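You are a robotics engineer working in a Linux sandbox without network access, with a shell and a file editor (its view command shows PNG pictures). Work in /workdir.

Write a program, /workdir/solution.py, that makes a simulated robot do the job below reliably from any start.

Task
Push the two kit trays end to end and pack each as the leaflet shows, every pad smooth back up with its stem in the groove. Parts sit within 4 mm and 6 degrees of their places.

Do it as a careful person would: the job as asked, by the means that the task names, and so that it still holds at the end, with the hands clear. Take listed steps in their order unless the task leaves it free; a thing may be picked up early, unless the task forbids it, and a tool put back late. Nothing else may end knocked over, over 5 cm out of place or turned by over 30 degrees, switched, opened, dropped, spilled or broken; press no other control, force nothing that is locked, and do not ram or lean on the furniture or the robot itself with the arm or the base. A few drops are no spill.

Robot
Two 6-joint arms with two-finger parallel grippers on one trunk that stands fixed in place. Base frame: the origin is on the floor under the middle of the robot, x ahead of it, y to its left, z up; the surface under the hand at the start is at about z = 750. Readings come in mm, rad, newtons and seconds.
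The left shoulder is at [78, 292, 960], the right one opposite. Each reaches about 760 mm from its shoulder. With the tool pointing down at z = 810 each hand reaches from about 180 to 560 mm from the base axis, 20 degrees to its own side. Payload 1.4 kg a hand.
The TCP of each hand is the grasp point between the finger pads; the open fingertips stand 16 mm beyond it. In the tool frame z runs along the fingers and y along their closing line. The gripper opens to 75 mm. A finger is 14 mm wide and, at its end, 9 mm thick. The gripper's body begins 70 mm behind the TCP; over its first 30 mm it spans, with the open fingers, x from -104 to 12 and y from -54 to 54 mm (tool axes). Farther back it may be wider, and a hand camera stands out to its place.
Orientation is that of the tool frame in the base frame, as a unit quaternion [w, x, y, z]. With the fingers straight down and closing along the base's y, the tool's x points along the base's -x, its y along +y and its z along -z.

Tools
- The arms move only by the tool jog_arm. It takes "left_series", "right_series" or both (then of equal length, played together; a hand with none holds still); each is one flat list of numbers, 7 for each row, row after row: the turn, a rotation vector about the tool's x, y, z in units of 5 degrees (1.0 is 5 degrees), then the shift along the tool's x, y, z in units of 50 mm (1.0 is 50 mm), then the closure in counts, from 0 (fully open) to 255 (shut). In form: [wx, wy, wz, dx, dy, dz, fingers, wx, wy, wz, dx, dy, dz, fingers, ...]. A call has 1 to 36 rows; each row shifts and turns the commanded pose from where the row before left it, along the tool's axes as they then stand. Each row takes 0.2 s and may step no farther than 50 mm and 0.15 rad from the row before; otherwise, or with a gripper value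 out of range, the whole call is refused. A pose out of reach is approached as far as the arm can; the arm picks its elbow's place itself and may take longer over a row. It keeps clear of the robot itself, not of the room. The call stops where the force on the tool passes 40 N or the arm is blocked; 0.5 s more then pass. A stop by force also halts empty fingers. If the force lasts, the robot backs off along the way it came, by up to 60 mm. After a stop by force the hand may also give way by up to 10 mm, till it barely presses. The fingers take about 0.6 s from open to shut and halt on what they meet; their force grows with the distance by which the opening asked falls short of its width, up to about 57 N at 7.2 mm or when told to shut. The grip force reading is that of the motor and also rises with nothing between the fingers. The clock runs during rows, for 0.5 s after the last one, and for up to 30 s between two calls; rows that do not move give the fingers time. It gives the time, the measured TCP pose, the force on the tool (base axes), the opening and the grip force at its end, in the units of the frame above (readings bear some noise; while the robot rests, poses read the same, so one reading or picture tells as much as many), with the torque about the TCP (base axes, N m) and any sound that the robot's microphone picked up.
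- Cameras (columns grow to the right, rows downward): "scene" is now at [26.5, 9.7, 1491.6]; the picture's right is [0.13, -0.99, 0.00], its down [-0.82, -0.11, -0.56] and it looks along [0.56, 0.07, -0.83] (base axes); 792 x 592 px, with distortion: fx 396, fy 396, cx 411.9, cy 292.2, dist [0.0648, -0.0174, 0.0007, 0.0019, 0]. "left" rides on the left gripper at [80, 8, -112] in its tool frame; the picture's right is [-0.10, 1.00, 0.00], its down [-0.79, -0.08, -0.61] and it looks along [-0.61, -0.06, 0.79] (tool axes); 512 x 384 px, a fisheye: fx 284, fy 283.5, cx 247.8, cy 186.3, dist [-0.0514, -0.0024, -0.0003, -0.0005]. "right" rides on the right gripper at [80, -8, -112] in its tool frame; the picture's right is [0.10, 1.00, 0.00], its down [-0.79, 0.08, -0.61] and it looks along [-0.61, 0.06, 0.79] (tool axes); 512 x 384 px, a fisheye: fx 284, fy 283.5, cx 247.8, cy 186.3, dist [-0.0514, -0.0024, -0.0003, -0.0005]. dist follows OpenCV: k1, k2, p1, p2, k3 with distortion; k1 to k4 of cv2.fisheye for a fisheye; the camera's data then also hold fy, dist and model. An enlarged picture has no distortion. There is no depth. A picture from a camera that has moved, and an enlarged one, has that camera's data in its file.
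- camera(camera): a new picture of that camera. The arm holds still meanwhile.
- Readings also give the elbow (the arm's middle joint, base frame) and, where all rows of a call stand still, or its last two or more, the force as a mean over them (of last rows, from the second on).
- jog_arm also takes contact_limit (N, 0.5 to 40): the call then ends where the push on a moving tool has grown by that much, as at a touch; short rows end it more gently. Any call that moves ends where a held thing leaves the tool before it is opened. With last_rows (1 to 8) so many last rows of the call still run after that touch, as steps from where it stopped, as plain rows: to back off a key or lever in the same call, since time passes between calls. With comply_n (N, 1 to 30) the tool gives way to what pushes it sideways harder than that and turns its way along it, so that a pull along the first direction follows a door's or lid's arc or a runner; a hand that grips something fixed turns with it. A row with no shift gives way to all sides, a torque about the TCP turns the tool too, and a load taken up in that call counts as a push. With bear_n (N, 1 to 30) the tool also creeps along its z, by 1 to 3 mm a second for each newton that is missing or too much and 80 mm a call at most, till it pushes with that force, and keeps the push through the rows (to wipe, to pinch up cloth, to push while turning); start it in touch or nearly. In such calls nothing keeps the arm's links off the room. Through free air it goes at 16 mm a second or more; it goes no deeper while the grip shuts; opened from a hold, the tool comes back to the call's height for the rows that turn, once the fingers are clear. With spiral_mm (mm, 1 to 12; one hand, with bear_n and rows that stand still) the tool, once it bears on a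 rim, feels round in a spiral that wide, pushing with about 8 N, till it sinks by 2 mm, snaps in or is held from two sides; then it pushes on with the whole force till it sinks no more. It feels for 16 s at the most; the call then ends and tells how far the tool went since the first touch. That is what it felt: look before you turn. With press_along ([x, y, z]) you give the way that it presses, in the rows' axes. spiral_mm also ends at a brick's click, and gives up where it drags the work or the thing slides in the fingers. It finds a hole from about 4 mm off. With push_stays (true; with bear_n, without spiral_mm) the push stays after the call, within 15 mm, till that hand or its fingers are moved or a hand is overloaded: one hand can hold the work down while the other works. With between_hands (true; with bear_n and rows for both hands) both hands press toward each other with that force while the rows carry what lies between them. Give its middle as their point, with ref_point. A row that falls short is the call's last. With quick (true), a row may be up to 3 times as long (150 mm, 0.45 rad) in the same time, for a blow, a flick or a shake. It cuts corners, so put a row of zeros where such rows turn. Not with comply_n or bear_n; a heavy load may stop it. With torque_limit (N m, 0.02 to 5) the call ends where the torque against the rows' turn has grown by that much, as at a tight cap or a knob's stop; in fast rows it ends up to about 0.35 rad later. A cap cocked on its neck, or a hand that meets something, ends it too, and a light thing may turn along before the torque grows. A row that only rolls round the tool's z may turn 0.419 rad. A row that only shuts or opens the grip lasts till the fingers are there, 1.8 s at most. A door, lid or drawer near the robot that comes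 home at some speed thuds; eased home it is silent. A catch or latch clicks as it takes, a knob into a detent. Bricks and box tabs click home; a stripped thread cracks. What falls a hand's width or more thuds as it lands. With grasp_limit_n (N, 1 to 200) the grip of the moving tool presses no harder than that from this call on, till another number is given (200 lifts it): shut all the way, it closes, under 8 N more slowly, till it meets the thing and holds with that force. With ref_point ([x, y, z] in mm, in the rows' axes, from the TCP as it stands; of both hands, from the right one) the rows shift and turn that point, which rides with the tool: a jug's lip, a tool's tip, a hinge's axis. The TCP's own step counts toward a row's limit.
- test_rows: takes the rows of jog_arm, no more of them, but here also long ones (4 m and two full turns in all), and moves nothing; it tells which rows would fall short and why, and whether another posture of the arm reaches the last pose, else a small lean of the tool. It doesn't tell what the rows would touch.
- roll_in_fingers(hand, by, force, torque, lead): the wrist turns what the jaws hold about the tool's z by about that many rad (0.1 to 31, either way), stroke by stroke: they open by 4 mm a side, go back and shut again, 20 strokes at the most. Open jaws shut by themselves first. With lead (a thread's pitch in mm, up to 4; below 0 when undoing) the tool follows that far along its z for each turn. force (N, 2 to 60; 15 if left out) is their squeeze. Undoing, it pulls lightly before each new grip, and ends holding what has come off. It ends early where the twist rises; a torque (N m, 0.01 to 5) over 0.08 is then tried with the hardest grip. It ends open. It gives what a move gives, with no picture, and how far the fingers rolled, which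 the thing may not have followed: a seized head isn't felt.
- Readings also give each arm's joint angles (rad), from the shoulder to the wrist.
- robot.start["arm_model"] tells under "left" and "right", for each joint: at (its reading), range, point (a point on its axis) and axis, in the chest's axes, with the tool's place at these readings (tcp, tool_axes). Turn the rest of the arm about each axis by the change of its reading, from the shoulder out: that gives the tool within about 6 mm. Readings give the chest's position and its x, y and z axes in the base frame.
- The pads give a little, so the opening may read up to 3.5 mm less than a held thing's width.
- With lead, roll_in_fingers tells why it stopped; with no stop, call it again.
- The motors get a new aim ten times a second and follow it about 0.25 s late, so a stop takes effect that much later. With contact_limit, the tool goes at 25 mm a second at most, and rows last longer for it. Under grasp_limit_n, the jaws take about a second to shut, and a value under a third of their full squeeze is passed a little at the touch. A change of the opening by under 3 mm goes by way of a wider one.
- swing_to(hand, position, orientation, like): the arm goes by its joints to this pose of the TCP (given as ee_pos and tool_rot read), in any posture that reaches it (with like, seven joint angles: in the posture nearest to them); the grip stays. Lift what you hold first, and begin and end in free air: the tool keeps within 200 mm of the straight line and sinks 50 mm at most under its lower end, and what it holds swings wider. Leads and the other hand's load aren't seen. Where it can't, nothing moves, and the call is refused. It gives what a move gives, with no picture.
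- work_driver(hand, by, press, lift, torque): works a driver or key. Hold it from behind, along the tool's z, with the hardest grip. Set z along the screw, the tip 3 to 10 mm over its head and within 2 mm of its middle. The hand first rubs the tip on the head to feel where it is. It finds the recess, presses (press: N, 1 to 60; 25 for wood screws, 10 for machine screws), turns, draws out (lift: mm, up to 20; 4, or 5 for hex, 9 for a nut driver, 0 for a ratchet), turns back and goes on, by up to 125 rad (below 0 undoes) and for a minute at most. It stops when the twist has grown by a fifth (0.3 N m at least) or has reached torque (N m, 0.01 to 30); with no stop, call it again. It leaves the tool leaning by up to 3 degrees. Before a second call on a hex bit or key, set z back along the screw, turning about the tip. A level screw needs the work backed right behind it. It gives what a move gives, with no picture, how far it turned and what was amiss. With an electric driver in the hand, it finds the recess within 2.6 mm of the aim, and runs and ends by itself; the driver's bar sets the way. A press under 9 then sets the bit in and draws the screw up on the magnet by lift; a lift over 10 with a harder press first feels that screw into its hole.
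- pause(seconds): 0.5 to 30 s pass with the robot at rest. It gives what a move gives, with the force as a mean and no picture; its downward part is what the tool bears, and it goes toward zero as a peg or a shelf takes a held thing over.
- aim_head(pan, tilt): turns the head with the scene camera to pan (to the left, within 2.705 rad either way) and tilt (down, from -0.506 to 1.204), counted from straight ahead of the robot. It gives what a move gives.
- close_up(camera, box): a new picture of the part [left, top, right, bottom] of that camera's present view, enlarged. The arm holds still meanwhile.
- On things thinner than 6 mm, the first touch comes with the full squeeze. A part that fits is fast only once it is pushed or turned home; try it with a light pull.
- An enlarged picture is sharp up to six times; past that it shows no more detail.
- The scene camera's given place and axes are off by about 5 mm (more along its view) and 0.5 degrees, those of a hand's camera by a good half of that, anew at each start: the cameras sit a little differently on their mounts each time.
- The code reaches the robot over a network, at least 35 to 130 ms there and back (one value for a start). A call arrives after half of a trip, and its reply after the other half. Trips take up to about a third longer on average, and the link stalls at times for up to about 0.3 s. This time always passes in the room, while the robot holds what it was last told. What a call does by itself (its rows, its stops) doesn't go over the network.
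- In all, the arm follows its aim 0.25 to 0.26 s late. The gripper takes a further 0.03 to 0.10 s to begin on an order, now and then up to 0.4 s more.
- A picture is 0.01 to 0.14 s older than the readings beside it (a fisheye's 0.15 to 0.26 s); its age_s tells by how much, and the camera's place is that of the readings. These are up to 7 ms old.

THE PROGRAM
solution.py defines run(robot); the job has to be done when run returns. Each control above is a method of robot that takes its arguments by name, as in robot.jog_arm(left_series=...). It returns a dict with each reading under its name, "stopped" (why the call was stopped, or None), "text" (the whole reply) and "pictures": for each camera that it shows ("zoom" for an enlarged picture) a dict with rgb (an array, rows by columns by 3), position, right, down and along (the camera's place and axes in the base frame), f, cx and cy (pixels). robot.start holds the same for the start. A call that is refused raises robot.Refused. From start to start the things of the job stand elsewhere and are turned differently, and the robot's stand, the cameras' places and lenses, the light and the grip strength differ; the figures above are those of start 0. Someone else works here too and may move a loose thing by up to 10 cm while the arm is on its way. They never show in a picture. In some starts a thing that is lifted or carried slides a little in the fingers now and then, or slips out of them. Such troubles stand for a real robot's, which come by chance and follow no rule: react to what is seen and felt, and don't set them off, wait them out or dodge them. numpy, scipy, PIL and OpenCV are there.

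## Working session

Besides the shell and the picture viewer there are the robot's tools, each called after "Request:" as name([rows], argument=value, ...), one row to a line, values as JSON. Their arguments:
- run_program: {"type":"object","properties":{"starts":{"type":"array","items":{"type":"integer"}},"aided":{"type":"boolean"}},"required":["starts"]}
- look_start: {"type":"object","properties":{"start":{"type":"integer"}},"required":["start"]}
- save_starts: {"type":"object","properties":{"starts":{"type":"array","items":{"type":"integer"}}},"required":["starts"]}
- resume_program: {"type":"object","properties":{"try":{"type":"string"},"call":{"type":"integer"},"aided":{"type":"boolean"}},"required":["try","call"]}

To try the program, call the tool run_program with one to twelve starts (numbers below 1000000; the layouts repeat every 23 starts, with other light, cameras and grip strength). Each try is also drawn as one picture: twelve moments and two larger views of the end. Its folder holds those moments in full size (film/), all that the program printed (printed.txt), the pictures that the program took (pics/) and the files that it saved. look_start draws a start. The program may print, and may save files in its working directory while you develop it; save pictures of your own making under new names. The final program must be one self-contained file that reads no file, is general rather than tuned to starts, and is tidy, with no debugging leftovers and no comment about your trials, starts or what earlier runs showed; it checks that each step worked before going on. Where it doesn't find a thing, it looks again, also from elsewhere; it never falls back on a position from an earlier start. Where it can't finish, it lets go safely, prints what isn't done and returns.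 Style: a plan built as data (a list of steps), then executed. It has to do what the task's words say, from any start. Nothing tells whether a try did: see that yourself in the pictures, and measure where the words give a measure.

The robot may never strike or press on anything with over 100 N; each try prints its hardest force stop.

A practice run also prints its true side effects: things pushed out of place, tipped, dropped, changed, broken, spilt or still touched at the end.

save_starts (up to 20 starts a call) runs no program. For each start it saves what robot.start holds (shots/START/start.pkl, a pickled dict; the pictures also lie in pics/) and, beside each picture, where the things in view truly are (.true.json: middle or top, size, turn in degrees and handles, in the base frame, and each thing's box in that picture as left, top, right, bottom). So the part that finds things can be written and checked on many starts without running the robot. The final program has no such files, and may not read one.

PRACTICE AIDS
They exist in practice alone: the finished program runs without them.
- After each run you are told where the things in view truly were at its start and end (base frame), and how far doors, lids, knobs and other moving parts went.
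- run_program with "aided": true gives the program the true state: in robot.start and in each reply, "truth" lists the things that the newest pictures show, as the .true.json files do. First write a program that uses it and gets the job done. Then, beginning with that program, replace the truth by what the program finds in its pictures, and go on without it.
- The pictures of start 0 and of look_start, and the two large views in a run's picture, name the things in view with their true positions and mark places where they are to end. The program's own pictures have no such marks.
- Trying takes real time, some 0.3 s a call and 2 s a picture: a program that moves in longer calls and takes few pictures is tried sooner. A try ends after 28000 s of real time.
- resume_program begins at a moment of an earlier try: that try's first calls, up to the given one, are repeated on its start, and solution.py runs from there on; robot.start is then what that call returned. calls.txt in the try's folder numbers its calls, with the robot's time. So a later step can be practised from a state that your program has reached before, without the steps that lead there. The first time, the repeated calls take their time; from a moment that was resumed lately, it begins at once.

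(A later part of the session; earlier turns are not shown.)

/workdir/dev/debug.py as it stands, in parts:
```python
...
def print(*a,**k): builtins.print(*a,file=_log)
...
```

Request:
run_program(starts=[100,101,102,103,104,105,106,107,108,109,110,111], aided=false)

```text
start 100: the program ran to its end; ended at 1128 s after 810 calls; force stops 0; side effects: none; picture: runs/084_start100/film.png
truly, at the start (base frame, mm): kit post middle [568.0, 49.0, 804.0], turned 0.0 degrees; kit link arm middle [327.0, -457.0, 764.0], turned -98.0 degrees; kit charging pad middle [401.0, 310.0, 788.0], turned -84.0 degrees; kit screw pouch middle [529.0, -492.0, 771.0], turned -100.0 degrees; kit cable bundle middle [423.0, -474.0, 764.0], turned -102.0 degrees; kit tray middle [416.0, -172.0, 801.0], turned -93.0 degrees; kit post middle [568.0, -196.0, 804.0], turned 0.0 degrees; kit link arm middle [374.0, -465.0, 764.0], turned -101.0 degrees; kit charging pad middle [545.0, 318.0, 788.0], turned -89.0 degrees; kit screw pouch middle [578.0, -501.0, 771.0], turned -100.0 degrees; kit cable bundle middle [478.0, -484.0, 764.0], turned -99.0 degrees; kit tray middle [350.0, 106.0, 801.0], turned 91.0 degrees; small parts board middle [445.0, -478.0, 759.0], turned -100.0 degrees; pad rest middle [474.0, 314.0, 767.0], turned -87.0 degrees; post rest middle [558.0, -75.0, 775.0], turned -90.0 degrees
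truly, at the end (base frame, mm): kit post middle [373.0, 113.0, 805.0], turned 1.0 degrees; kit link arm middle [429.0, -162.0, 832.0], turned -88.0 degrees; kit charging pad middle [381.0, 82.0, 849.0], turned -89.0 degrees; kit screw pouch middle [351.0, 34.0, 836.0], turned 2.0 degrees; kit cable bundle middle [391.0, 197.0, 827.0], turned 3.0 degrees; kit tray middle [382.0, -126.0, 801.0], turned -88.0 degrees; kit post middle [380.0, -121.0, 805.0], turned 1.0 degrees; kit link arm middle [421.0, 72.0, 832.0], turned -88.0 degrees; kit charging pad middle [388.0, -154.0, 849.0], turned -88.0 degrees; kit screw pouch middle [357.0, -202.0, 836.0], turned 2.0 degrees; kit cable bundle middle [396.0, -37.0, 827.0], turned 2.0 degrees; kit tray middle [376.0, 111.0, 801.0], turned -89.0 degrees; small parts board middle [445.0, -478.0, 759.0], turned -100.0 degrees; pad rest middle [474.0, 314.0, 767.0], turned -87.0 degrees
link 1 is not seen to lie exactly in its place
pad 2 is not seen to lie exactly in its place
pad 2 is not seen to lie exactly in its place

start 101: the program ran to its end; ended at 1061 s after 760 calls; force stops 0; side effects: none; picture: runs/084_start101/film.png
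truly, at the start (base frame, mm): kit post middle [568.0, 199.0, 804.0], turned 0.0 degrees; kit link arm middle [319.0, -352.0, 764.0], turned -84.0 degrees; kit charging pad middle [379.0, 477.0, 788.0], turned -82.0 degrees; kit screw pouch middle [524.0, -338.0, 771.0], turned -86.0 degrees; kit cable bundle middle [417.0, -345.0, 764.0], turned -88.0 degrees; kit tray middle [371.0, -44.0, 801.0], turned -105.0 degrees; kit post middle [568.0, -46.0, 804.0], turned 0.0 degrees; kit link arm middle [367.0, -348.0, 764.0], turned -87.0 degrees; kit charging pad middle [524.0, 490.0, 788.0], turned -87.0 degrees; kit screw pouch middle [574.0, -335.0, 771.0], turned -86.0 degrees; kit cable bundle middle [473.0, -342.0, 764.0], turned -85.0 degrees; kit tray middle [388.0, 230.0, 801.0], turned -90.0 degrees; small parts board middle [439.0, -344.0, 759.0], turned -86.0 degrees; post rest middle [558.0, 75.0, 775.0], turned -90.0 degrees; pad rest middle [452.0, 483.0, 767.0], turned -85.0 degrees; leaflet middle [715.0, 80.0, 1017.0], turned -90.0 degrees
truly, at the end (base frame, mm): kit post middle [382.0, 161.0, 805.0], turned 1.0 degrees; kit link arm middle [440.0, -117.0, 832.0], turned -88.0 degrees; kit charging pad middle [390.0, 130.0, 849.0], turned -89.0 degrees; kit screw pouch middle [361.0, 82.0, 836.0], turned 2.0 degrees; kit cable bundle middle [400.0, 244.0, 827.0], turned 5.0 degrees; kit tray middle [395.0, -78.0, 801.0], turned -88.0 degrees; kit post middle [393.0, -75.0, 805.0], turned 2.0 degrees; kit link arm middle [432.0, 118.0, 832.0], turned -87.0 degrees; kit charging pad middle [400.0, -107.0, 849.0], turned -88.0 degrees; kit screw pouch middle [370.0, -154.0, 836.0], turned 2.0 degrees; kit cable bundle middle [408.0, 11.0,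 827.0], turned 2.0 degrees; kit tray middle [386.0, 158.0, 801.0], turned -89.0 degrees; pad rest middle [452.0, 483.0, 767.0], turned -85.0 degrees; small parts board middle [439.0, -344.0, 759.0], turned -86.0 degrees
pack a pouch into the right tray: pouch 1 is not properly between the fingers (5 mm)

start 102: the program ran to its end; ended at 1381 s after 1059 calls; force stops 0; side effects: none; picture: runs/084_start102/film.png
truly, at the start (base frame, mm): kit post middle [618.0, 149.0, 804.0], turned 0.0 degrees; kit link arm middle [364.0, -348.0, 764.0], turned -86.0 degrees; kit charging pad middle [444.0, 463.0, 788.0], turned -111.0 degrees; kit screw pouch middle [569.0, -343.0, 771.0], turned -88.0 degrees; kit cable bundle middle [462.0, -346.0, 764.0], turned -90.0 degrees; kit tray middle [444.0, -115.0, 801.0], turned -85.0 degrees; kit post middle [618.0, -96.0, 804.0], turned 0.0 degrees; kit link arm middle [412.0, -347.0, 764.0], turned -89.0 degrees; kit charging pad middle [577.0, 404.0, 788.0], turned -116.0 degrees; kit screw pouch middle [619.0, -342.0, 771.0], turned -88.0 degrees; kit cable bundle middle [518.0, -345.0, 764.0], turned -87.0 degrees; kit tray middle [438.0, 180.0, 801.0], turned -90.0 degrees; small parts board middle [484.0, -345.0, 759.0], turned -88.0 degrees; pad rest middle [511.0, 433.0, 767.0], turned -114.0 degrees; post rest middle [608.0, 25.0, 775.0], turned -90.0 degrees
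truly, at the end (base frame, mm): kit post middle [439.0, 155.0, 805.0], turned 0.0 degrees; kit link arm middle [489.0, -125.0, 832.0], turned -89.0 degrees; kit charging pad middle [449.0, -111.0, 849.0], turned -89.0 degrees; kit screw pouch middle [415.0, 73.0, 836.0], turned 1.0 degrees; kit cable bundle middle [458.0, 239.0, 827.0], turned 0.0 degrees; kit tray middle [444.0, -84.0, 801.0], turned -89.0 degrees; kit post middle [441.0, -79.0, 805.0], turned 1.0 degrees; kit link arm middle [486.0, 111.0, 832.0], turned -91.0 degrees; kit charging pad middle [446.0, 126.0, 849.0], turned -89.0 degrees; kit screw pouch middle [418.0, -159.0, 836.0], turned 0.0 degrees; kit cable bundle middle [459.0, 5.0, 827.0], turned 3.0 degrees; kit tray middle [441.0, 152.0, 801.0], turned -90.0 degrees; pad rest middle [511.0, 433.0, 767.0], turned -114.0 degrees; small parts board middle [484.0, -345.0, 759.0], turned -88.0 degrees
pack a cable into the right tray: the fingers do not get round cable 2
pack a cable into the right tray: the fingers do not get round cable 2
pack a cable into the right tray: the fingers do not get round cable 2
pack a cable into the right tray: the fingers do not get round cable 2

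start 103: the program ran to its end; ended at 956 s after 693 calls; force stops 0; side effects: none; picture: runs/084_start103/film.png
truly, at the start (base frame, mm): kit post middle [568.0, -1.0, 804.0], turned 0.0 degrees; kit link arm middle [328.0, -499.0, 764.0], turned -97.0 degrees; kit charging pad middle [363.0, 253.0, 788.0], turned -88.0 degrees; kit screw pouch middle [531.0, -532.0, 771.0], turned -99.0 degrees; kit cable bundle middle [425.0, -515.0, 764.0], turned -101.0 degrees; kit tray middle [393.0, -259.0, 801.0], turned -91.0 degrees; kit post middle [568.0, -246.0, 804.0], turned 0.0 degrees; kit link arm middle [376.0, -506.0, 764.0], turned -100.0 degrees; kit charging pad middle [508.0, 252.0, 788.0], turned -93.0 degrees; kit screw pouch middle [580.0, -540.0, 771.0], turned -99.0 degrees; kit cable bundle middle [480.0, -524.0, 764.0], turned -98.0 degrees; kit tray middle [388.0, 30.0, 801.0], turned -90.0 degrees; pad rest middle [436.0, 253.0, 767.0], turned -91.0 degrees; post rest middle [558.0, -125.0, 775.0], turned -90.0 degrees; leaflet middle [715.0, -120.0, 1017.0], turned -90.0 degrees; small parts board middle [447.0, -518.0, 759.0], turned -99.0 degrees
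truly, at the end (base frame, mm): kit post middle [376.0, 77.0, 805.0], turned -3.0 degrees; kit link arm middle [411.0, -205.0, 832.0], turned -93.0 degrees; kit charging pad middle [381.0, 48.0, 849.0], turned -92.0 degrees; kit screw pouch middle [347.0, 1.0, 836.0], turned -2.0 degrees; kit cable bundle middle [399.0, 163.0, 827.0], turned -3.0 degrees; kit tray middle [368.0, -160.0, 801.0], turned -93.0 degrees; kit post middle [368.0, -159.0, 805.0], turned -3.0 degrees; kit link arm middle [421.0, 33.0, 832.0], turned -93.0 degrees; kit charging pad middle [370.0, -189.0, 849.0], turned -92.0 degrees; kit screw pouch middle [338.0, -239.0, 835.0], turned 0.0 degrees; kit cable bundle middle [389.0, -73.0, 828.0], turned -2.0 degrees; kit tray middle [378.0, 76.0, 801.0], turned -93.0 degrees; small parts board middle [447.0, -518.0, 759.0], turned -99.0 degrees

start 104: the program ran to its end; ended at 986 s after 756 calls; force stops 0; side effects: none; picture: runs/084_start104/film.png
truly, at the start (base frame, mm): kit post middle [518.0, 100.0, 804.0], turned 0.0 degrees; kit link arm middle [272.0, -449.0, 764.0], turned -84.0 degrees; kit charging pad middle [340.0, 376.0, 788.0], turned -90.0 degrees; kit screw pouch middle [477.0, -437.0, 771.0], turned -86.0 degrees; kit cable bundle middle [370.0, -444.0, 764.0], turned -88.0 degrees; kit tray middle [344.0, -180.0, 801.0], turned -84.0 degrees; kit post middle [518.0, -145.0, 804.0], turned 0.0 degrees; kit link arm middle [320.0, -446.0, 764.0], turned -87.0 degrees; kit charging pad middle [484.0, 369.0, 788.0], turned -95.0 degrees; kit screw pouch middle [527.0, -433.0, 771.0], turned -86.0 degrees; kit cable bundle middle [426.0, -440.0, 764.0], turned -85.0 degrees; kit tray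 middle [338.0, 130.0, 801.0], turned -90.0 degrees; small parts board middle [392.0, -442.0, 759.0], turned -86.0 degrees; post rest middle [508.0, -25.0, 775.0], turned -90.0 degrees; pad rest middle [412.0, 373.0, 767.0], turned -93.0 degrees; leaflet middle [662.0, -17.0, 1017.0], turned -89.0 degrees
truly, at the end (base frame, mm): kit post middle [336.0, 133.0, 805.0], turned 0.0 degrees; kit link arm middle [383.0, -148.0, 832.0], turned -90.0 degrees; kit charging pad middle [342.0, 101.0, 849.0], turned -90.0 degrees; kit screw pouch middle [311.0, 53.0, 836.0], turned 0.0 degrees; kit cable bundle middle [355.0, 218.0, 827.0], turned 3.0 degrees; kit tray middle [339.0, -107.0, 801.0], turned -90.0 degrees; kit post middle [335.0, -106.0, 805.0], turned 0.0 degrees; kit link arm middle [382.0, 88.0, 832.0], turned -90.0 degrees; kit charging pad middle [343.0, -136.0, 849.0], turned -89.0 degrees; kit screw pouch middle [312.0, -183.0, 836.0], turned 0.0 degrees; kit cable bundle middle [355.0, -19.0, 827.0], turned 1.0 degrees; kit tray middle [338.0, 130.0, 801.0], turned -90.0 degrees; small parts board middle [392.0, -442.0, 759.0], turned -86.0 degrees; pad rest middle [412.0, 373.0, 767.0], turned -93.0 degrees
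pack a pouch into the right tray: pouch 1 is not properly between the fingers (0 mm)

start 105: the program ran to its end; ended at 1090 s after 868 calls; force stops 0; side effects: none; picture: runs/084_start105/film.png
truly, at the start (base frame, mm): kit post middle [618.0, 49.0, 804.0], turned 0.0 degrees; kit link arm middle [370.0, -494.0, 764.0], turned -83.0 degrees; kit charging pad middle [447.0, 323.0, 788.0], turned -93.0 degrees; kit screw pouch middle [574.0, -477.0, 771.0], turned -85.0 degrees; kit cable bundle middle [467.0, -486.0, 764.0], turned -87.0 degrees; kit tray middle [450.0, -257.0, 801.0], turned -92.0 degrees; kit post middle [618.0, -196.0, 804.0], turned 0.0 degrees; kit link arm middle [417.0, -490.0, 764.0], turned -86.0 degrees; kit charging pad middle [592.0, 309.0, 788.0], turned -98.0 degrees; kit screw pouch middle [624.0, -472.0, 771.0], turned -85.0 degrees; kit cable bundle middle [523.0, -481.0, 764.0], turned -84.0 degrees; kit tray middle [438.0, 80.0, 801.0], turned -90.0 degrees; post rest middle [608.0, -75.0, 775.0], turned -90.0 degrees; pad rest middle [520.0, 316.0, 767.0], turned -96.0 degrees
truly, at the end (base frame, mm): kit post middle [440.0, 111.0, 805.0], turned -2.0 degrees; kit link arm middle [479.0, -168.0, 832.0], turned -90.0 degrees; kit charging pad middle [445.0, 84.0, 849.0], turned -91.0 degrees; kit screw pouch middle [413.0, 35.0, 836.0], turned -1.0 degrees; kit cable bundle middle [453.0, -39.0, 827.0], turned 0.0 degrees; kit tray middle [435.0, -126.0, 801.0], turned -91.0 degrees; kit post middle [433.0, -121.0, 805.0], turned -2.0 degrees; kit link arm middle [485.0, 68.0, 832.0], turned -91.0 degrees; kit charging pad middle [440.0, -154.0, 849.0], turned -90.0 degrees; kit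 screw pouch middle [408.0, -202.0, 836.0], turned 0.0 degrees; kit cable bundle middle [460.0, 199.0, 828.0], turned 0.0 degrees; kit tray middle [441.0, 111.0, 801.0], turned -91.0 degrees; small parts board middle [489.0, -484.0, 759.0], turned -85.0 degrees
pack a link into the right tray: link 2 does not go down into its place

start 106: the program ran to its end; ended at 1145 s after 830 calls; force stops 0; side effects: none; picture: runs/084_start106/film.png
truly, at the start (base frame, mm): kit post middle [568.0, 99.0, 804.0], turned 0.0 degrees; kit link arm middle [341.0, -391.0, 764.0], turned -90.0 degrees; kit charging pad middle [367.0, 382.0, 788.0], turned -79.0 degrees; kit screw pouch middle [546.0, -399.0, 771.0], turned -92.0 degrees; kit cable bundle middle [439.0, -395.0, 764.0], turned -94.0 degrees; kit tray middle [397.0, -136.0, 801.0], turned -80.0 degrees; kit post middle [568.0, -146.0, 804.0], turned 0.0 degrees; kit link arm middle [389.0, -393.0, 764.0], turned -93.0 degrees; kit charging pad middle [511.0, 402.0, 788.0], turned -84.0 degrees; kit screw pouch middle [596.0, -401.0, 771.0], turned -92.0 degrees; kit cable bundle middle [495.0, -397.0, 764.0], turned -91.0 degrees; kit tray middle [401.0, 154.0, 801.0], turned 90.0 degrees; post rest middle [558.0, -25.0, 775.0], turned -90.0 degrees; small parts board middle [461.0, -396.0, 759.0], turned -92.0 degrees; leaflet middle [718.0, -10.0, 1017.0], turned -91.0 degrees; pad rest middle [439.0, 392.0, 767.0], turned -82.0 degrees
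truly, at the end (base frame, mm): kit post middle [385.0, 150.0, 805.0], turned 0.0 degrees; kit link arm middle [435.0, -130.0, 832.0], turned -88.0 degrees; kit charging pad middle [391.0, 118.0, 849.0], turned -88.0 degrees; kit screw pouch middle [360.0, 71.0, 836.0], turned 1.0 degrees; kit cable bundle middle [402.0, 237.0, 828.0], turned -1.0 degrees; kit tray middle [390.0, -88.0, 801.0], turned -89.0 degrees; kit post middle [386.0, -85.0, 805.0], turned 0.0 degrees; kit link arm middle [432.0, 107.0, 832.0], turned -89.0 degrees; kit charging pad middle [395.0, -114.0, 849.0], turned -89.0 degrees; kit screw pouch middle [363.0, -166.0, 836.0], turned 2.0 degrees; kit cable bundle middle [406.0, -1.0, 827.0], turned 1.0 degrees; kit tray middle [386.0, 147.0, 801.0], turned -89.0 degrees; small parts board middle [461.0, -396.0, 759.0], turned -92.0 degrees; pad rest middle [439.0, 392.0, 767.0], turned -82.0 degrees
pack a cable into the left tray: cable 1 is not properly between the fingers (17 mm)

start 107: the program ran to its end; ended at 1064 s after 826 calls; force stops 0; side effects: none; picture: runs/084_start107/film.png
truly, at the start (base frame, mm): kit post middle [518.0, 149.0, 804.0], turned 0.0 degrees; kit link arm middle [281.0, -416.0, 764.0], turned -81.0 degrees; kit charging pad middle [330.0, 424.0, 788.0], turned -83.0 degrees; kit screw pouch middle [484.0, -392.0, 771.0], turned -83.0 degrees; kit cable bundle middle [378.0, -405.0, 764.0], turned -85.0 degrees; kit tray middle [360.0, -159.0, 801.0], turned -86.0 degrees; kit post middle [518.0, -96.0, 804.0], turned 0.0 degrees; kit link arm middle [328.0, -410.0, 764.0], turned -84.0 degrees; kit charging pad middle [474.0, 436.0, 788.0], turned -88.0 degrees; kit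 screw pouch middle [534.0, -387.0, 771.0], turned -83.0 degrees; kit cable bundle middle [434.0, -398.0, 764.0], turned -82.0 degrees; kit tray middle [338.0, 180.0, 801.0], turned -90.0 degrees; small parts board middle [400.0, -402.0, 759.0], turned -83.0 degrees; post rest middle [508.0, 25.0, 775.0], turned -90.0 degrees; leaflet middle [666.0, 44.0, 1017.0], turned -90.0 degrees; pad rest middle [402.0, 430.0, 767.0], turned -86.0 degrees
truly, at the end (base frame, mm): kit post middle [334.0, 152.0, 805.0], turned 0.0 degrees; kit link arm middle [385.0, -128.0, 832.0], turned -89.0 degrees; kit charging pad middle [341.0, 122.0, 849.0], turned -89.0 degrees; kit screw pouch middle [311.0, 73.0, 836.0], turned 1.0 degrees; kit cable bundle middle [355.0, 2.0, 827.0], turned 2.0 degrees; kit tray middle [340.0, -86.0, 801.0], turned -89.0 degrees; kit post middle [336.0, -84.0, 805.0], turned 1.0 degrees; kit link arm middle [382.0, 109.0, 832.0], turned -89.0 degrees; kit charging pad middle [346.0, -114.0, 849.0], turned -89.0 degrees; kit screw pouch middle [314.0, -163.0, 836.0], turned 1.0 degrees; kit cable bundle middle [353.0, 237.0, 827.0], turned 1.0 degrees; kit tray middle [337.0, 149.0, 801.0], turned -89.0 degrees; pad rest middle [402.0, 430.0, 767.0], turned -86.0 degrees; small parts board middle [399.0, -403.0, 759.0], turned -83.0 degrees
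pack a pouch into the right tray: pouch 1 is not properly between the fingers (0 mm)

start 108: the program ran to its end; ended at 1027 s after 745 calls; force stops 0; side effects: none; picture: runs/084_start108/film.png
truly, at the start (base frame, mm): kit post middle [618.0, 149.0, 804.0], turned 0.0 degrees; kit link arm middle [388.0, -355.0, 764.0], turned -88.0 degrees; kit charging pad middle [428.0, 395.0, 788.0], turned -71.0 degrees; kit screw pouch middle [593.0, -355.0, 771.0], turned -90.0 degrees; kit cable bundle middle [486.0, -355.0, 764.0], turned -92.0 degrees; kit tray middle [446.0, -120.0, 801.0], turned -82.0 degrees; kit post middle [618.0, -96.0, 804.0], turned 0.0 degrees; kit link arm middle [436.0, -355.0, 764.0], turned -91.0 degrees; kit charging pad middle [567.0, 436.0, 788.0], turned -76.0 degrees; kit screw pouch middle [643.0, -355.0, 771.0], turned -90.0 degrees; kit cable bundle middle [542.0, -355.0, 764.0], turned -89.0 degrees; kit tray middle [438.0, 180.0, 801.0], turned -90.0 degrees; small parts board middle [508.0, -355.0, 759.0], turned -90.0 degrees; pad rest middle [498.0, 416.0, 767.0], turned -74.0 degrees; post rest middle [608.0, 25.0, 775.0], turned -90.0 degrees
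truly, at the end (base frame, mm): kit post middle [435.0, 149.0, 805.0], turned 0.0 degrees; kit link arm middle [486.0, -131.0, 832.0], turned -89.0 degrees; kit charging pad middle [444.0, 118.0, 849.0], turned -88.0 degrees; kit screw pouch middle [413.0, 70.0, 837.0], turned 2.0 degrees; kit cable bundle middle [454.0, 236.0, 827.0], turned 0.0 degrees; kit tray middle [442.0, -89.0, 801.0], turned -89.0 degrees; kit post middle [439.0, -85.0, 805.0], turned 0.0 degrees; kit link arm middle [484.0, 107.0, 832.0], turned -89.0 degrees; kit charging pad middle [448.0, -117.0, 849.0], turned -89.0 degrees; kit screw pouch middle [416.0, -166.0, 836.0], turned 1.0 degrees; kit cable bundle middle [458.0, -2.0, 827.0], turned 1.0 degrees; kit tray middle [439.0, 147.0, 801.0], turned -89.0 degrees; pad rest middle [498.0, 416.0, 767.0], turned -74.0 degrees; small parts board middle [507.0, -355.0, 759.0], turned -90.0 degrees
pack a pouch into the left tray: pouch 2 is not properly between the fingers (5 mm)

start 109: the program ran to its end; ended at 1008 s after 713 calls; force stops 0; side effects: none; picture: runs/084_start109/film.png
truly, at the start (base frame, mm): kit post middle [618.0, 150.0, 804.0], turned 0.0 degrees; kit link arm middle [388.0, -355.0, 764.0], turned -88.0 degrees; kit charging pad middle [436.0, 418.0, 788.0], turned -96.0 degrees; kit screw pouch middle [593.0, -355.0, 771.0], turned -90.0 degrees; kit cable bundle middle [486.0, -355.0, 764.0], turned -92.0 degrees; kit tray middle [426.0, -117.0, 801.0], turned -85.0 degrees; kit post middle [618.0, -95.0, 804.0], turned 0.0 degrees; kit link arm middle [436.0, -355.0, 764.0], turned -91.0 degrees; kit charging pad middle [580.0, 397.0, 788.0], turned -101.0 degrees; kit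 screw pouch middle [643.0, -355.0, 771.0], turned -90.0 degrees; kit cable bundle middle [553.0, -365.0, 764.0], turned -97.0 degrees; kit tray middle [438.0, 180.0, 801.0], turned -90.0 degrees; small parts board middle [508.0, -355.0, 759.0], turned -90.0 degrees; post rest middle [608.0, 25.0, 775.0], turned -90.0 degrees; pad rest middle [508.0, 408.0, 767.0], turned -99.0 degrees
truly, at the end (base frame, mm): kit post middle [434.0, 152.0, 805.0], turned 1.0 degrees; kit link arm middle [490.0, -125.0, 832.0], turned -89.0 degrees; kit charging pad middle [442.0, 124.0, 849.0], turned -88.0 degrees; kit screw pouch middle [420.0, -162.0, 835.0], turned 2.0 degrees; kit cable bundle middle [452.0, 238.0, 827.0], turned 2.0 degrees; kit tray middle [445.0, -86.0, 801.0], turned -88.0 degrees; kit post middle [443.0, -82.0, 805.0], turned 2.0 degrees; kit link arm middle [483.0, 112.0, 832.0], turned -88.0 degrees; kit charging pad middle [451.0, -113.0, 849.0], turned -88.0 degrees; kit screw pouch middle [413.0, 73.0, 836.0], turned 2.0 degrees; kit cable bundle middle [459.0, 2.0, 827.0], turned 2.0 degrees; kit tray middle [438.0, 151.0, 801.0], turned -88.0 degrees; pad rest middle [508.0, 408.0, 767.0], turned -99.0 degrees; small parts board middle [509.0, -355.0, 759.0], turned -90.0 degrees

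start 110: the program ran to its end; ended at 1147 s after 854 calls; force stops 0; side effects: none; picture: runs/084_start110/film.png
truly, at the start (base frame, mm): kit post middle [618.0, 199.0, 804.0], turned 0.0 degrees; kit link arm middle [376.0, -300.0, 764.0], turned -91.0 degrees; kit charging pad middle [418.0, 419.0, 788.0], turned -87.0 degrees; kit screw pouch middle [581.0, -310.0, 771.0], turned -93.0 degrees; kit cable bundle middle [474.0, -305.0, 764.0], turned -95.0 degrees; kit tray middle [438.0, -61.0, 801.0], turned 73.0 degrees; kit post middle [618.0, -46.0, 804.0], turned 0.0 degrees; kit link arm middle [424.0, -302.0, 764.0], turned -94.0 degrees; kit charging pad middle [563.0, 419.0, 788.0], turned -92.0 degrees; kit screw pouch middle [631.0, -313.0, 771.0], turned -93.0 degrees; kit cable bundle middle [530.0, -308.0, 764.0], turned -92.0 degrees; kit tray middle [438.0, 230.0, 801.0], turned -90.0 degrees; small parts board middle [496.0, -306.0, 759.0], turned -93.0 degrees; pad rest middle [491.0, 419.0, 767.0], turned -90.0 degrees; post rest middle [608.0, 75.0, 775.0], turned -90.0 degrees
truly, at the end (base frame, mm): kit post middle [442.0, 148.0, 805.0], turned 0.0 degrees; kit link arm middle [489.0, -129.0, 832.0], turned -90.0 degrees; kit charging pad middle [451.0, 118.0, 849.0], turned -90.0 degrees; kit screw pouch middle [418.0, 71.0, 836.0], turned 0.0 degrees; kit cable bundle middle [462.0, 235.0, 827.0], turned -1.0 degrees; kit tray middle [446.0, -89.0, 801.0], turned -90.0 degrees; kit post middle [446.0, -84.0, 805.0], turned 0.0 degrees; kit link arm middle [491.0, 108.0, 832.0], turned -90.0 degrees; kit charging pad middle [450.0, -118.0, 849.0], turned -89.0 degrees; kit screw pouch middle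 [418.0, -165.0, 835.0], turned 1.0 degrees; kit cable bundle middle [463.0, -1.0, 827.0], turned 0.0 degrees; kit tray middle [445.0, 147.0, 801.0], turned -90.0 degrees; pad rest middle [491.0, 419.0, 767.0], turned -90.0 degrees
pack a link into the left tray: tray 2 does not come to its place

start 111: the program ran to its end; ended at 415 s after 249 calls; force stops 0; side effects: none; picture: runs/084_start111/film.png
truly, at the start (base frame, mm): kit post middle [618.0, 149.0, 804.0], turned 0.0 degrees; kit link arm middle [379.0, -382.0, 764.0], turned -89.0 degrees; kit charging pad middle [422.0, 414.0, 788.0], turned -78.0 degrees; kit screw pouch middle [584.0, -386.0, 771.0], turned -91.0 degrees; kit cable bundle middle [477.0, -384.0, 764.0], turned -93.0 degrees; kit tray middle [465.0, -85.0, 801.0], turned -87.0 degrees; kit post middle [618.0, -96.0, 804.0], turned 0.0 degrees; kit link arm middle [427.0, -383.0, 764.0], turned -92.0 degrees; kit charging pad middle [565.0, 437.0, 788.0], turned -83.0 degrees; kit screw pouch middle [634.0, -386.0, 771.0], turned -91.0 degrees; kit cable bundle middle [533.0, -385.0, 764.0], turned -90.0 degrees; kit tray middle [438.0, 180.0, 801.0], turned -90.0 degrees; small parts board middle [499.0, -384.0, 759.0], turned -91.0 degrees; post rest middle [608.0, 25.0, 775.0], turned -90.0 degrees; pad rest middle [494.0, 426.0, 767.0], turned -81.0 degrees
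truly, at the end (base frame, mm): kit post middle [567.0, 145.0, 799.0], turned 93.0 degrees; kit link arm middle [379.0, -382.0, 764.0], turned -89.0 degrees; kit charging pad middle [422.0, 414.0, 788.0], turned -78.0 degrees; kit screw pouch middle [584.0, -386.0, 771.0], turned -91.0 degrees; kit cable bundle middle [477.0, -384.0, 764.0], turned -93.0 degrees; kit tray middle [433.0, -87.0, 801.0], turned -88.0 degrees; kit post middle [618.0, -96.0, 804.0], turned 0.0 degrees; kit link arm middle [427.0, -383.0, 764.0], turned -92.0 degrees; kit charging pad middle [565.0, 437.0, 788.0], turned -83.0 degrees; kit screw pouch middle [634.0, -386.0, 771.0], turned -91.0 degrees; kit cable bundle middle [533.0, -385.0, 764.0], turned -90.0 degrees; kit tray middle [426.0, 149.0, 801.0], turned -89.0 degrees; pad rest middle [494.0, 426.0, 767.0], turned -81.0 degrees; small parts board middle [499.0, -384.0, 759.0], turned -91.0 degrees
pack a post into the left tray: the left arm was stopped (stopped in row 8 (left hand): the held thing left the tool; the commanded pose is now the measured one)
pack a post into the left tray: the left arm was stopped (stopped in row 9 (left hand): the held thing left the tool; the commanded pose is now the measured one)
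pack a post into the left tray: post 1 was not found
pack a post into the left tray: post 1 was not found
pack a post into the left tray: post 1 was not found
not done: pack a post into the left tray; pack a post into the right tray; pack a link into the left tray; pack a link into the right tray; pack a pad into the left tray; pack a pad into the right tray; pack a pouch into the left tray; pack a pouch into the right tray; check the left pad again; check the right pad again; steady the left pouch; steady the right pouch; pack a cable into the left tray; pack a cable into the right tray; steady the left pouch; steady the right pouch; check that the trays still stand end to end; straighten the left pouch; straighten the right pouch; check the trays once more; check the left pouch; check the right pouch
```

```bash
cd /workdir; cp solution.py solution_v1.py; ls runs/084_start111 runs/084_start111/pics | head -30; cat runs/084_start111/printed.txt | cut -c1-200 | head; grep -n "" runs/084_start111/calls.txt | sed -n 95,200p | cut -c1-110 | awk 'NR%1==0' | head -5
```

```text
runs/084_start111:
calls.txt
film
film.png
pics
printed.txt
solution.py

runs/084_start111/pics:
000_left.json
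000_left.png
000_right.json
000_right.png
000_scene.json
000_scene.png
005_scene.json
005_scene.png
006_zoom.json
006_zoom.png
007_zoom.json
007_zoom.png
008_zoom.json
008_zoom.png
010_right.json
010_right.png
015_left.json
015_left.png
019_right.json
019_right.png
020_right.json
pack a post into the left tray: the left arm was stopped (stopped in row 8 (left hand): the held thing left the tool; the commanded pose is now the measured one)
pack a post into the left tray: the left arm was stopped (stopped in row 9 (left hand): the held thing left the tool; the commanded pose is now the measured one)
pack a post into the left tray: post 1 was not found
pack a post into the left tray: post 1 was not found
pack a post into the left tray: post 1 was not found
not done: pack a post into the left tray; pack a post into the right tray; pack a link into the left tray; pack a link into the right tray; pack a pad into the left tray; pack a pad into the right tra
95:95 139.2 s jog_arm
96:96 139.2 s camera
97:97 140.7 s jog_arm
98:98 142.1 s jog_arm
99:99 143.2 s jog_arm
```

View /workdir/runs/084_start111/film.png

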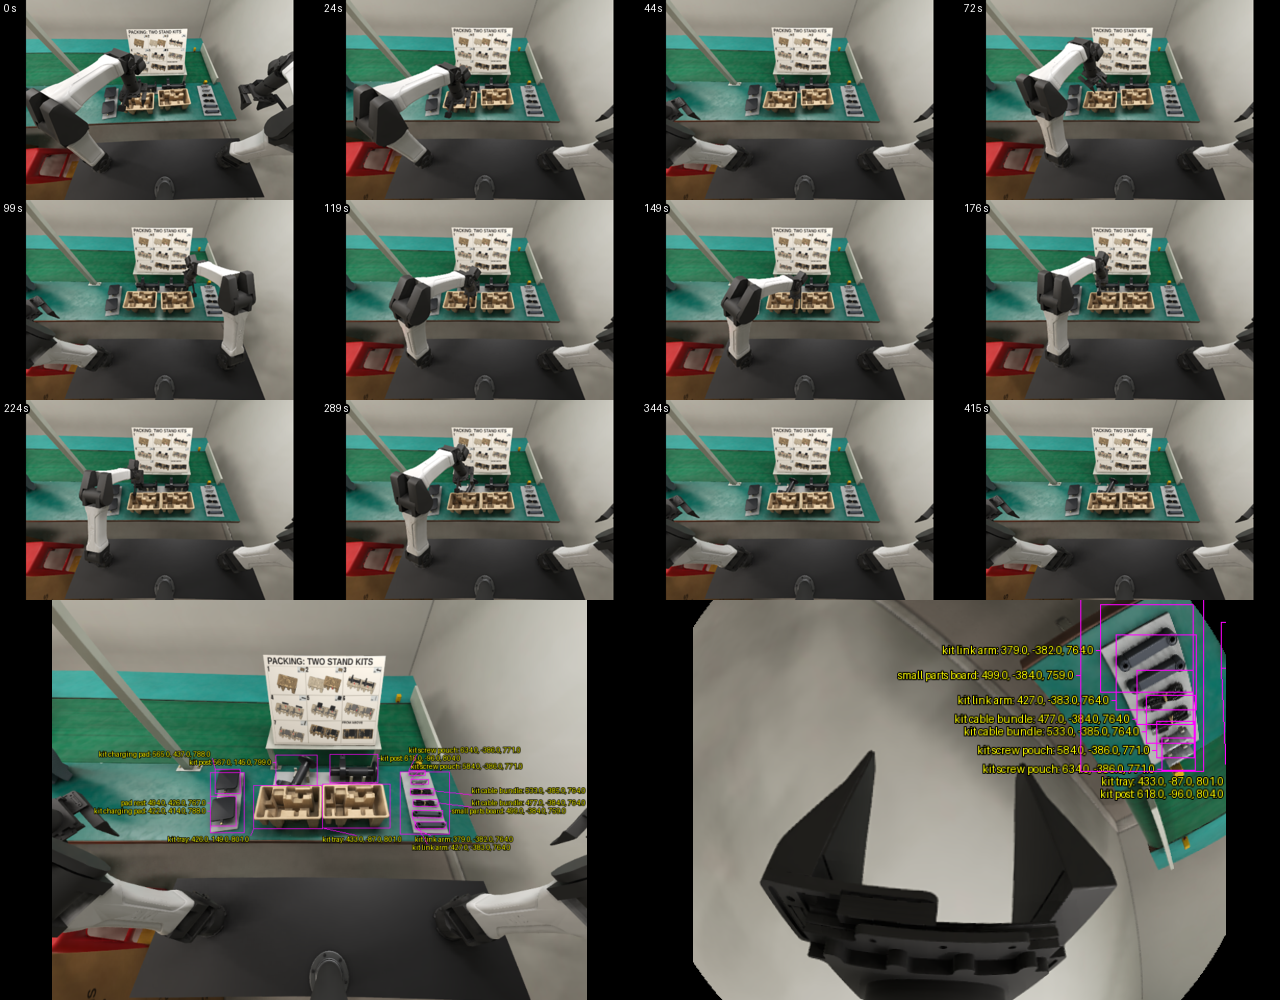

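```bash
cd /workdir; cat > dev/ev.py <<'EOF'
"""lines: start then 12 groups x y z yaw in the order post link pad pouch cable tray (twice)"""
import sys,numpy as np
G={'post':(-2,2.3,55),'link':(44.7,-40.5,82),'pad':(3.7,-27.8,99),'pouch':(-27.3,-76.7,84.5),'cable':(16,88,77)}
K=['post','link','pad','pouch','cable','tray']*2
for l in sys.stdin:
    v=l.replace(',',' ').split()
    if not v: continue
    a=np.array(v[1:],float).reshape(12,4); T=sorted([a[5],a[11]],key=lambda t:t[1]); out=[]; worst=(0,''); wy=0
    def loc(t,p):
        h=np.radians(t[3]+90); d=p[:2]-t[:2]; return np.array([d[0]*np.cos(h)+d[1]*np.sin(h),-d[0]*np.sin(h)+d[1]*np.cos(h),p[2]-750])
    for k,p in zip(K,a):
        if k=='tray': continue
        e,t=min(((loc(t,p)-G[k],t) for t in T),key=lambda e:np.linalg.norm(e[0])); y=(p[3]-t[3]+45)%90-45
        worst=max(worst,(round(np.linalg.norm(e),1),k)); wy=max(wy,abs(y))
        if np.linalg.norm(e)>3.2 or abs(y)>3: out.append(f'{k} {e.round(1).tolist()} y{y:.0f}')
    print(v[0],'row',loc(T[0],T[1])[:2].round(1),'dyaw',T[1][3]-T[0][3],'worst',worst,'yaw',wy,*out)
EOF
python dev/ev.py <<'EOF'
100 373 113 805 1, 429 -162 832 -88, 381 82 849 -89, 351 34 836 2, 391 197 827 3, 382 -126 801 -88, 380 -121 805 1, 421 72 832 -88, 388 -154 849 -88, 357 -202 836 2, 396 -37 827 2, 376 111 801 -89
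101 382 161 805 1, 440 -117 832 -88, 390 130 849 -89, 361 82 836 2, 400 244 827 5, 395 -78 801 -88, 393 -75 805 2, 432 118 832 -87, 400 -107 849 -88, 370 -154 836 2, 408 11 827 2, 386 158 801 -89
102 439 155 805 0, 489 -125 832 -89, 449 -111 849 -89, 415 73 836 1, 458 239 827 0, 444 -84 801 -89, 441 -79 805 1, 486 111 832 -91, 446 126 849 -89, 418 -159 836 0, 459 5 827 3, 441 152 801 -90
103 376 77 805 -3, 411 -205 832 -93, 381 48 849 -92, 347 1 836 -2, 399 163 827 -3, 368 -160 801 -93, 368 -159 805 -3, 421 33 832 -93, 370 -189 849 -92, 338 -239 835 0, 389 -73 828 -2, 378 76 801 -93
104 336 133 805 0, 383 -148 832 -90, 342 101 849 -90, 311 53 836 0, 355 218 827 3, 339 -107 801 -90, 335 -106 805 0, 382 88 832 -90, 343 -136 849 -89, 312 -183 836 0, 355 -19 827 1, 338 130 801 -90
105 440 111 805 -2, 479 -168 832 -90, 445 84 849 -91, 413 35 836 -1, 453 -39 827 0, 435 -126 801 -91, 433 -121 805 -2, 485 68 832 -91, 440 -154 849 -90, 408 -202 836 0, 460 199 828 0, 441 111 801 -91
106 385 150 805 0, 435 -130 832 -88, 391 118 849 -88, 360 71 836 1, 402 237 828 -1, 390 -88 801 -89, 386 -85 805 0, 432 107 832 -89, 395 -114 849 -89, 363 -166 836 2, 406 -1 827 1, 386 147 801 -89
107 334 152 805 0, 385 -128 832 -89, 341 122 849 -89, 311 73 836 1, 355 2 827 2, 340 -86 801 -89, 336 -84 805 1, 382 109 832 -89, 346 -114 849 -89, 314 -163 836 1, 353 237 827 1, 337 149 801 -89
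108 435 149 805 0, 486 -131 832 -89, 444 118 849 -88, 413 70 837 2, 454 236 827 0, 442 -89 801 -89, 439 -85 805 0, 484 107 832 -89, 448 -117 849 -89, 416 -166 836 1, 458 -2 827 1, 439 147 801 -89
109 434 152 805 1, 490 -125 832 -89, 442 124 849 -88, 420 -162 835 2, 452 238 827 2, 445 -86 801 -88, 443 -82 805 2, 483 112 832 -88, 451 -113 849 -88, 413 73 836 2, 459 2 827 2, 438 151 801 -88
110 442 148 805 0, 489 -129 832 -90, 451 118 849 -90, 418 71 836 0, 462 235 827 -1, 446 -89 801 -90, 446 -84 805 0, 491 108 832 -90, 450 -118 849 -89, 418 -165 835 1, 463 -1 827 0, 445 147 801 -90
EOF
sed -n 118,200p runs/084_start111/calls.txt | awk '{printf "%s:%s:%s ", $1,$2,substr($4,1,3)}'; ls runs/084_start111/pics/*.png | sed 's/.*\///' | awk -F_ '$1>110' | tr '\n' ' '
```

```text
100 row [  2.3 237.1] dyaw -1.0 worst (np.float64(3.1), 'link') yaw 2.0
101 row [ -0.8 236.2] dyaw -1.0 worst (np.float64(2.3), 'cable') yaw 4.0 cable [-0.5, -2.3, 0.0] y4
102 row [  1.1 236. ] dyaw -1.0 worst (np.float64(3.0), 'pouch') yaw 2.0
103 row [ -2.4 236.2] dyaw 0.0 worst (np.float64(4.1), 'pouch') yaw 3.0 pouch [1.5, -3.8, 0.5] y3
104 row [ -1. 237.] dyaw 0.0 worst (np.float64(2.4), 'post') yaw 3.0
105 row [  1.9 237.1] dyaw 0.0 worst (np.float64(2.7), 'post') yaw 1.0
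106 row [1.00e-01 2.35e+02] dyaw 0.0 worst (np.float64(2.5), 'cable') yaw 2.0
107 row [  1.1 235. ] dyaw 0.0 worst (np.float64(2.3), 'link') yaw 1.0
108 row [  1.1 236. ] dyaw 0.0 worst (np.float64(2.7), 'link') yaw 1.0
109 row [  1.3 237.1] dyaw 0.0 worst (np.float64(2.3), 'post') yaw 1.0
110 row [ -1. 236.] dyaw 0.0 worst (np.float64(3.4), 'post') yaw 1.0 post [2.0, 2.7, 0.0] y0
118:161.0:jog 119:161.1:clo 120:162.2:jog 121:162.3:clo 122:164.2:jog 123:164.3:clo 124:167.1:jog 125:167.2:cam 126:168.7:jog 127:170.1:jog 128:171.1:jog 129:171.2:clo 130:173.2:jog 131:173.4:clo 132:176.2:jog 133:176.3:cam 134:177.8:jog 135:179.3:jog 136:180.3:jog 137:180.4:clo 138:181.5:jog 139:181.6:clo 140:182.7:jog 141:182.8:clo 142:183.9:jog 143:184.0:clo 144:185.9:jog 145:186.0:clo 146:191.7:jog 147:191.8:clo 148:197.2:jog 149:197.3:cam 150:198.9:jog 151:199.0:cam 152:200.5:jog 153:201.7:jog 154:203.1:jog 155:204.6:jog 156:206.7:jog 157:212.1:jog 158:212.2:clo 159:212.4:clo 160:212.6:clo 161:213.1:clo 162:213.3:clo 163:213.5:clo 164:213.7:clo 165:214.0:clo 166:214.2:clo 167:219.4:jog 168:219.5:cam 169:221.1:jog 170:221.2:cam 171:222.6:jog 172:223.8:jog 173:225.1:jog 174:226.5:jog 175:228.9:jog 176:233.9:jog 177:234.0:clo 178:234.2:clo 179:234.4:clo 180:235.0:clo 181:240.8:jog 182:240.9:cam 183:243.6:jog 184:243.7:cam 185:244.7:clo 186:244.9:clo 187:246.0:jog 188:246.1:cam 189:252.0:jog 190:256.9:jog 191:257.0:cam 192:262.3:jog 193:267.5:jog 194:267.6:cam 195:273.4:jog 196:278.2:jog 197:278.3:cam 198:283.5:jog 199:288.8:jog 200:288.9:cam 112_zoom.png 113_zoom.png 115_left.png 126_zoom.png 128_zoom.png 130_zoom.png 132_zoom.png 134_left.png 139_zoom.png 141_zoom.png 143_zoom.png 145_zoom.png 148_left.png 152_zoom.png 154_zoom.png 157_left.png 161_zoom.png 163_zoom.png 165_zoom.png 167_zoom.png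 170_zoom.png 172_zoom.png 175_left.png 177_left.png 185_zoom.png 186_zoom.png 187_zoom.png 188_zoom.png 189_zoom.png 190_zoom.png 191_zoom.png 192_zoom.png 193_zoom.png 195_left.png 197_left.png 205_zoom.png 206_zoom.png 207_zoom.png 208_zoom.png 211_left.png 213_left.png 214_zoom.png 215_zoom.png 217_left.png 221_right.png 224_left.png 228_right.png 232_left.png 234_zoom.png 235_zoom.png 236_zoom.png 237_zoom.png 239_left.png 242_left.png 244_left.png 247_right.png 248_right.png 252_left.png 255_right.png 259_left.png 261_zoom.png 262_zoom.png 263_zoom.png 264_zoom.png 266_left.png 269_left.png 271_left.png 272_zoom.png 275_right.png 279_left.png 282_right.png 286_left.png 
```

```bash
cd /workdir; ls runs/084_start111/pics | tail -40 | tr '\n' ' '; echo; cat runs/084_start111/printed.txt | cut -c1-200; wc -l src/*
```

```text
239_left.json 239_left.png 242_left.json 242_left.png 244_left.json 244_left.png 247_right.json 247_right.png 248_right.json 248_right.png 252_left.json 252_left.png 255_right.json 255_right.png 259_left.json 259_left.png 261_zoom.json 261_zoom.png 262_zoom.json 262_zoom.png 263_zoom.json 263_zoom.png 264_zoom.json 264_zoom.png 266_left.json 266_left.png 269_left.json 269_left.png 271_left.json 271_left.png 272_zoom.json 272_zoom.png 275_right.json 275_right.png 279_left.json 279_left.png 282_right.json 282_right.png 286_left.json 286_left.png 
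pack a post into the left tray: the left arm was stopped (stopped in row 8 (left hand): the held thing left the tool; the commanded pose is now the measured one)
pack a post into the left tray: the left arm was stopped (stopped in row 9 (left hand): the held thing left the tool; the commanded pose is now the measured one)
pack a post into the left tray: post 1 was not found
pack a post into the left tray: post 1 was not found
pack a post into the left tray: post 1 was not found
not done: pack a post into the left tray; pack a post into the right tray; pack a link into the left tray; pack a link into the right tray; pack a pad into the left tray; pack a pad into the right tra
  201 src/10_geometry.py
  127 src/20_shapes.py
  382 src/30_vision.py
  229 src/40_arm.py
  113 src/50_sight.py
  111 src/55_bench.py
  196 src/60_trays.py
  355 src/70_parts.py
   87 src/80_pouches.py
  104 src/90_plan.py
 1905 total
```

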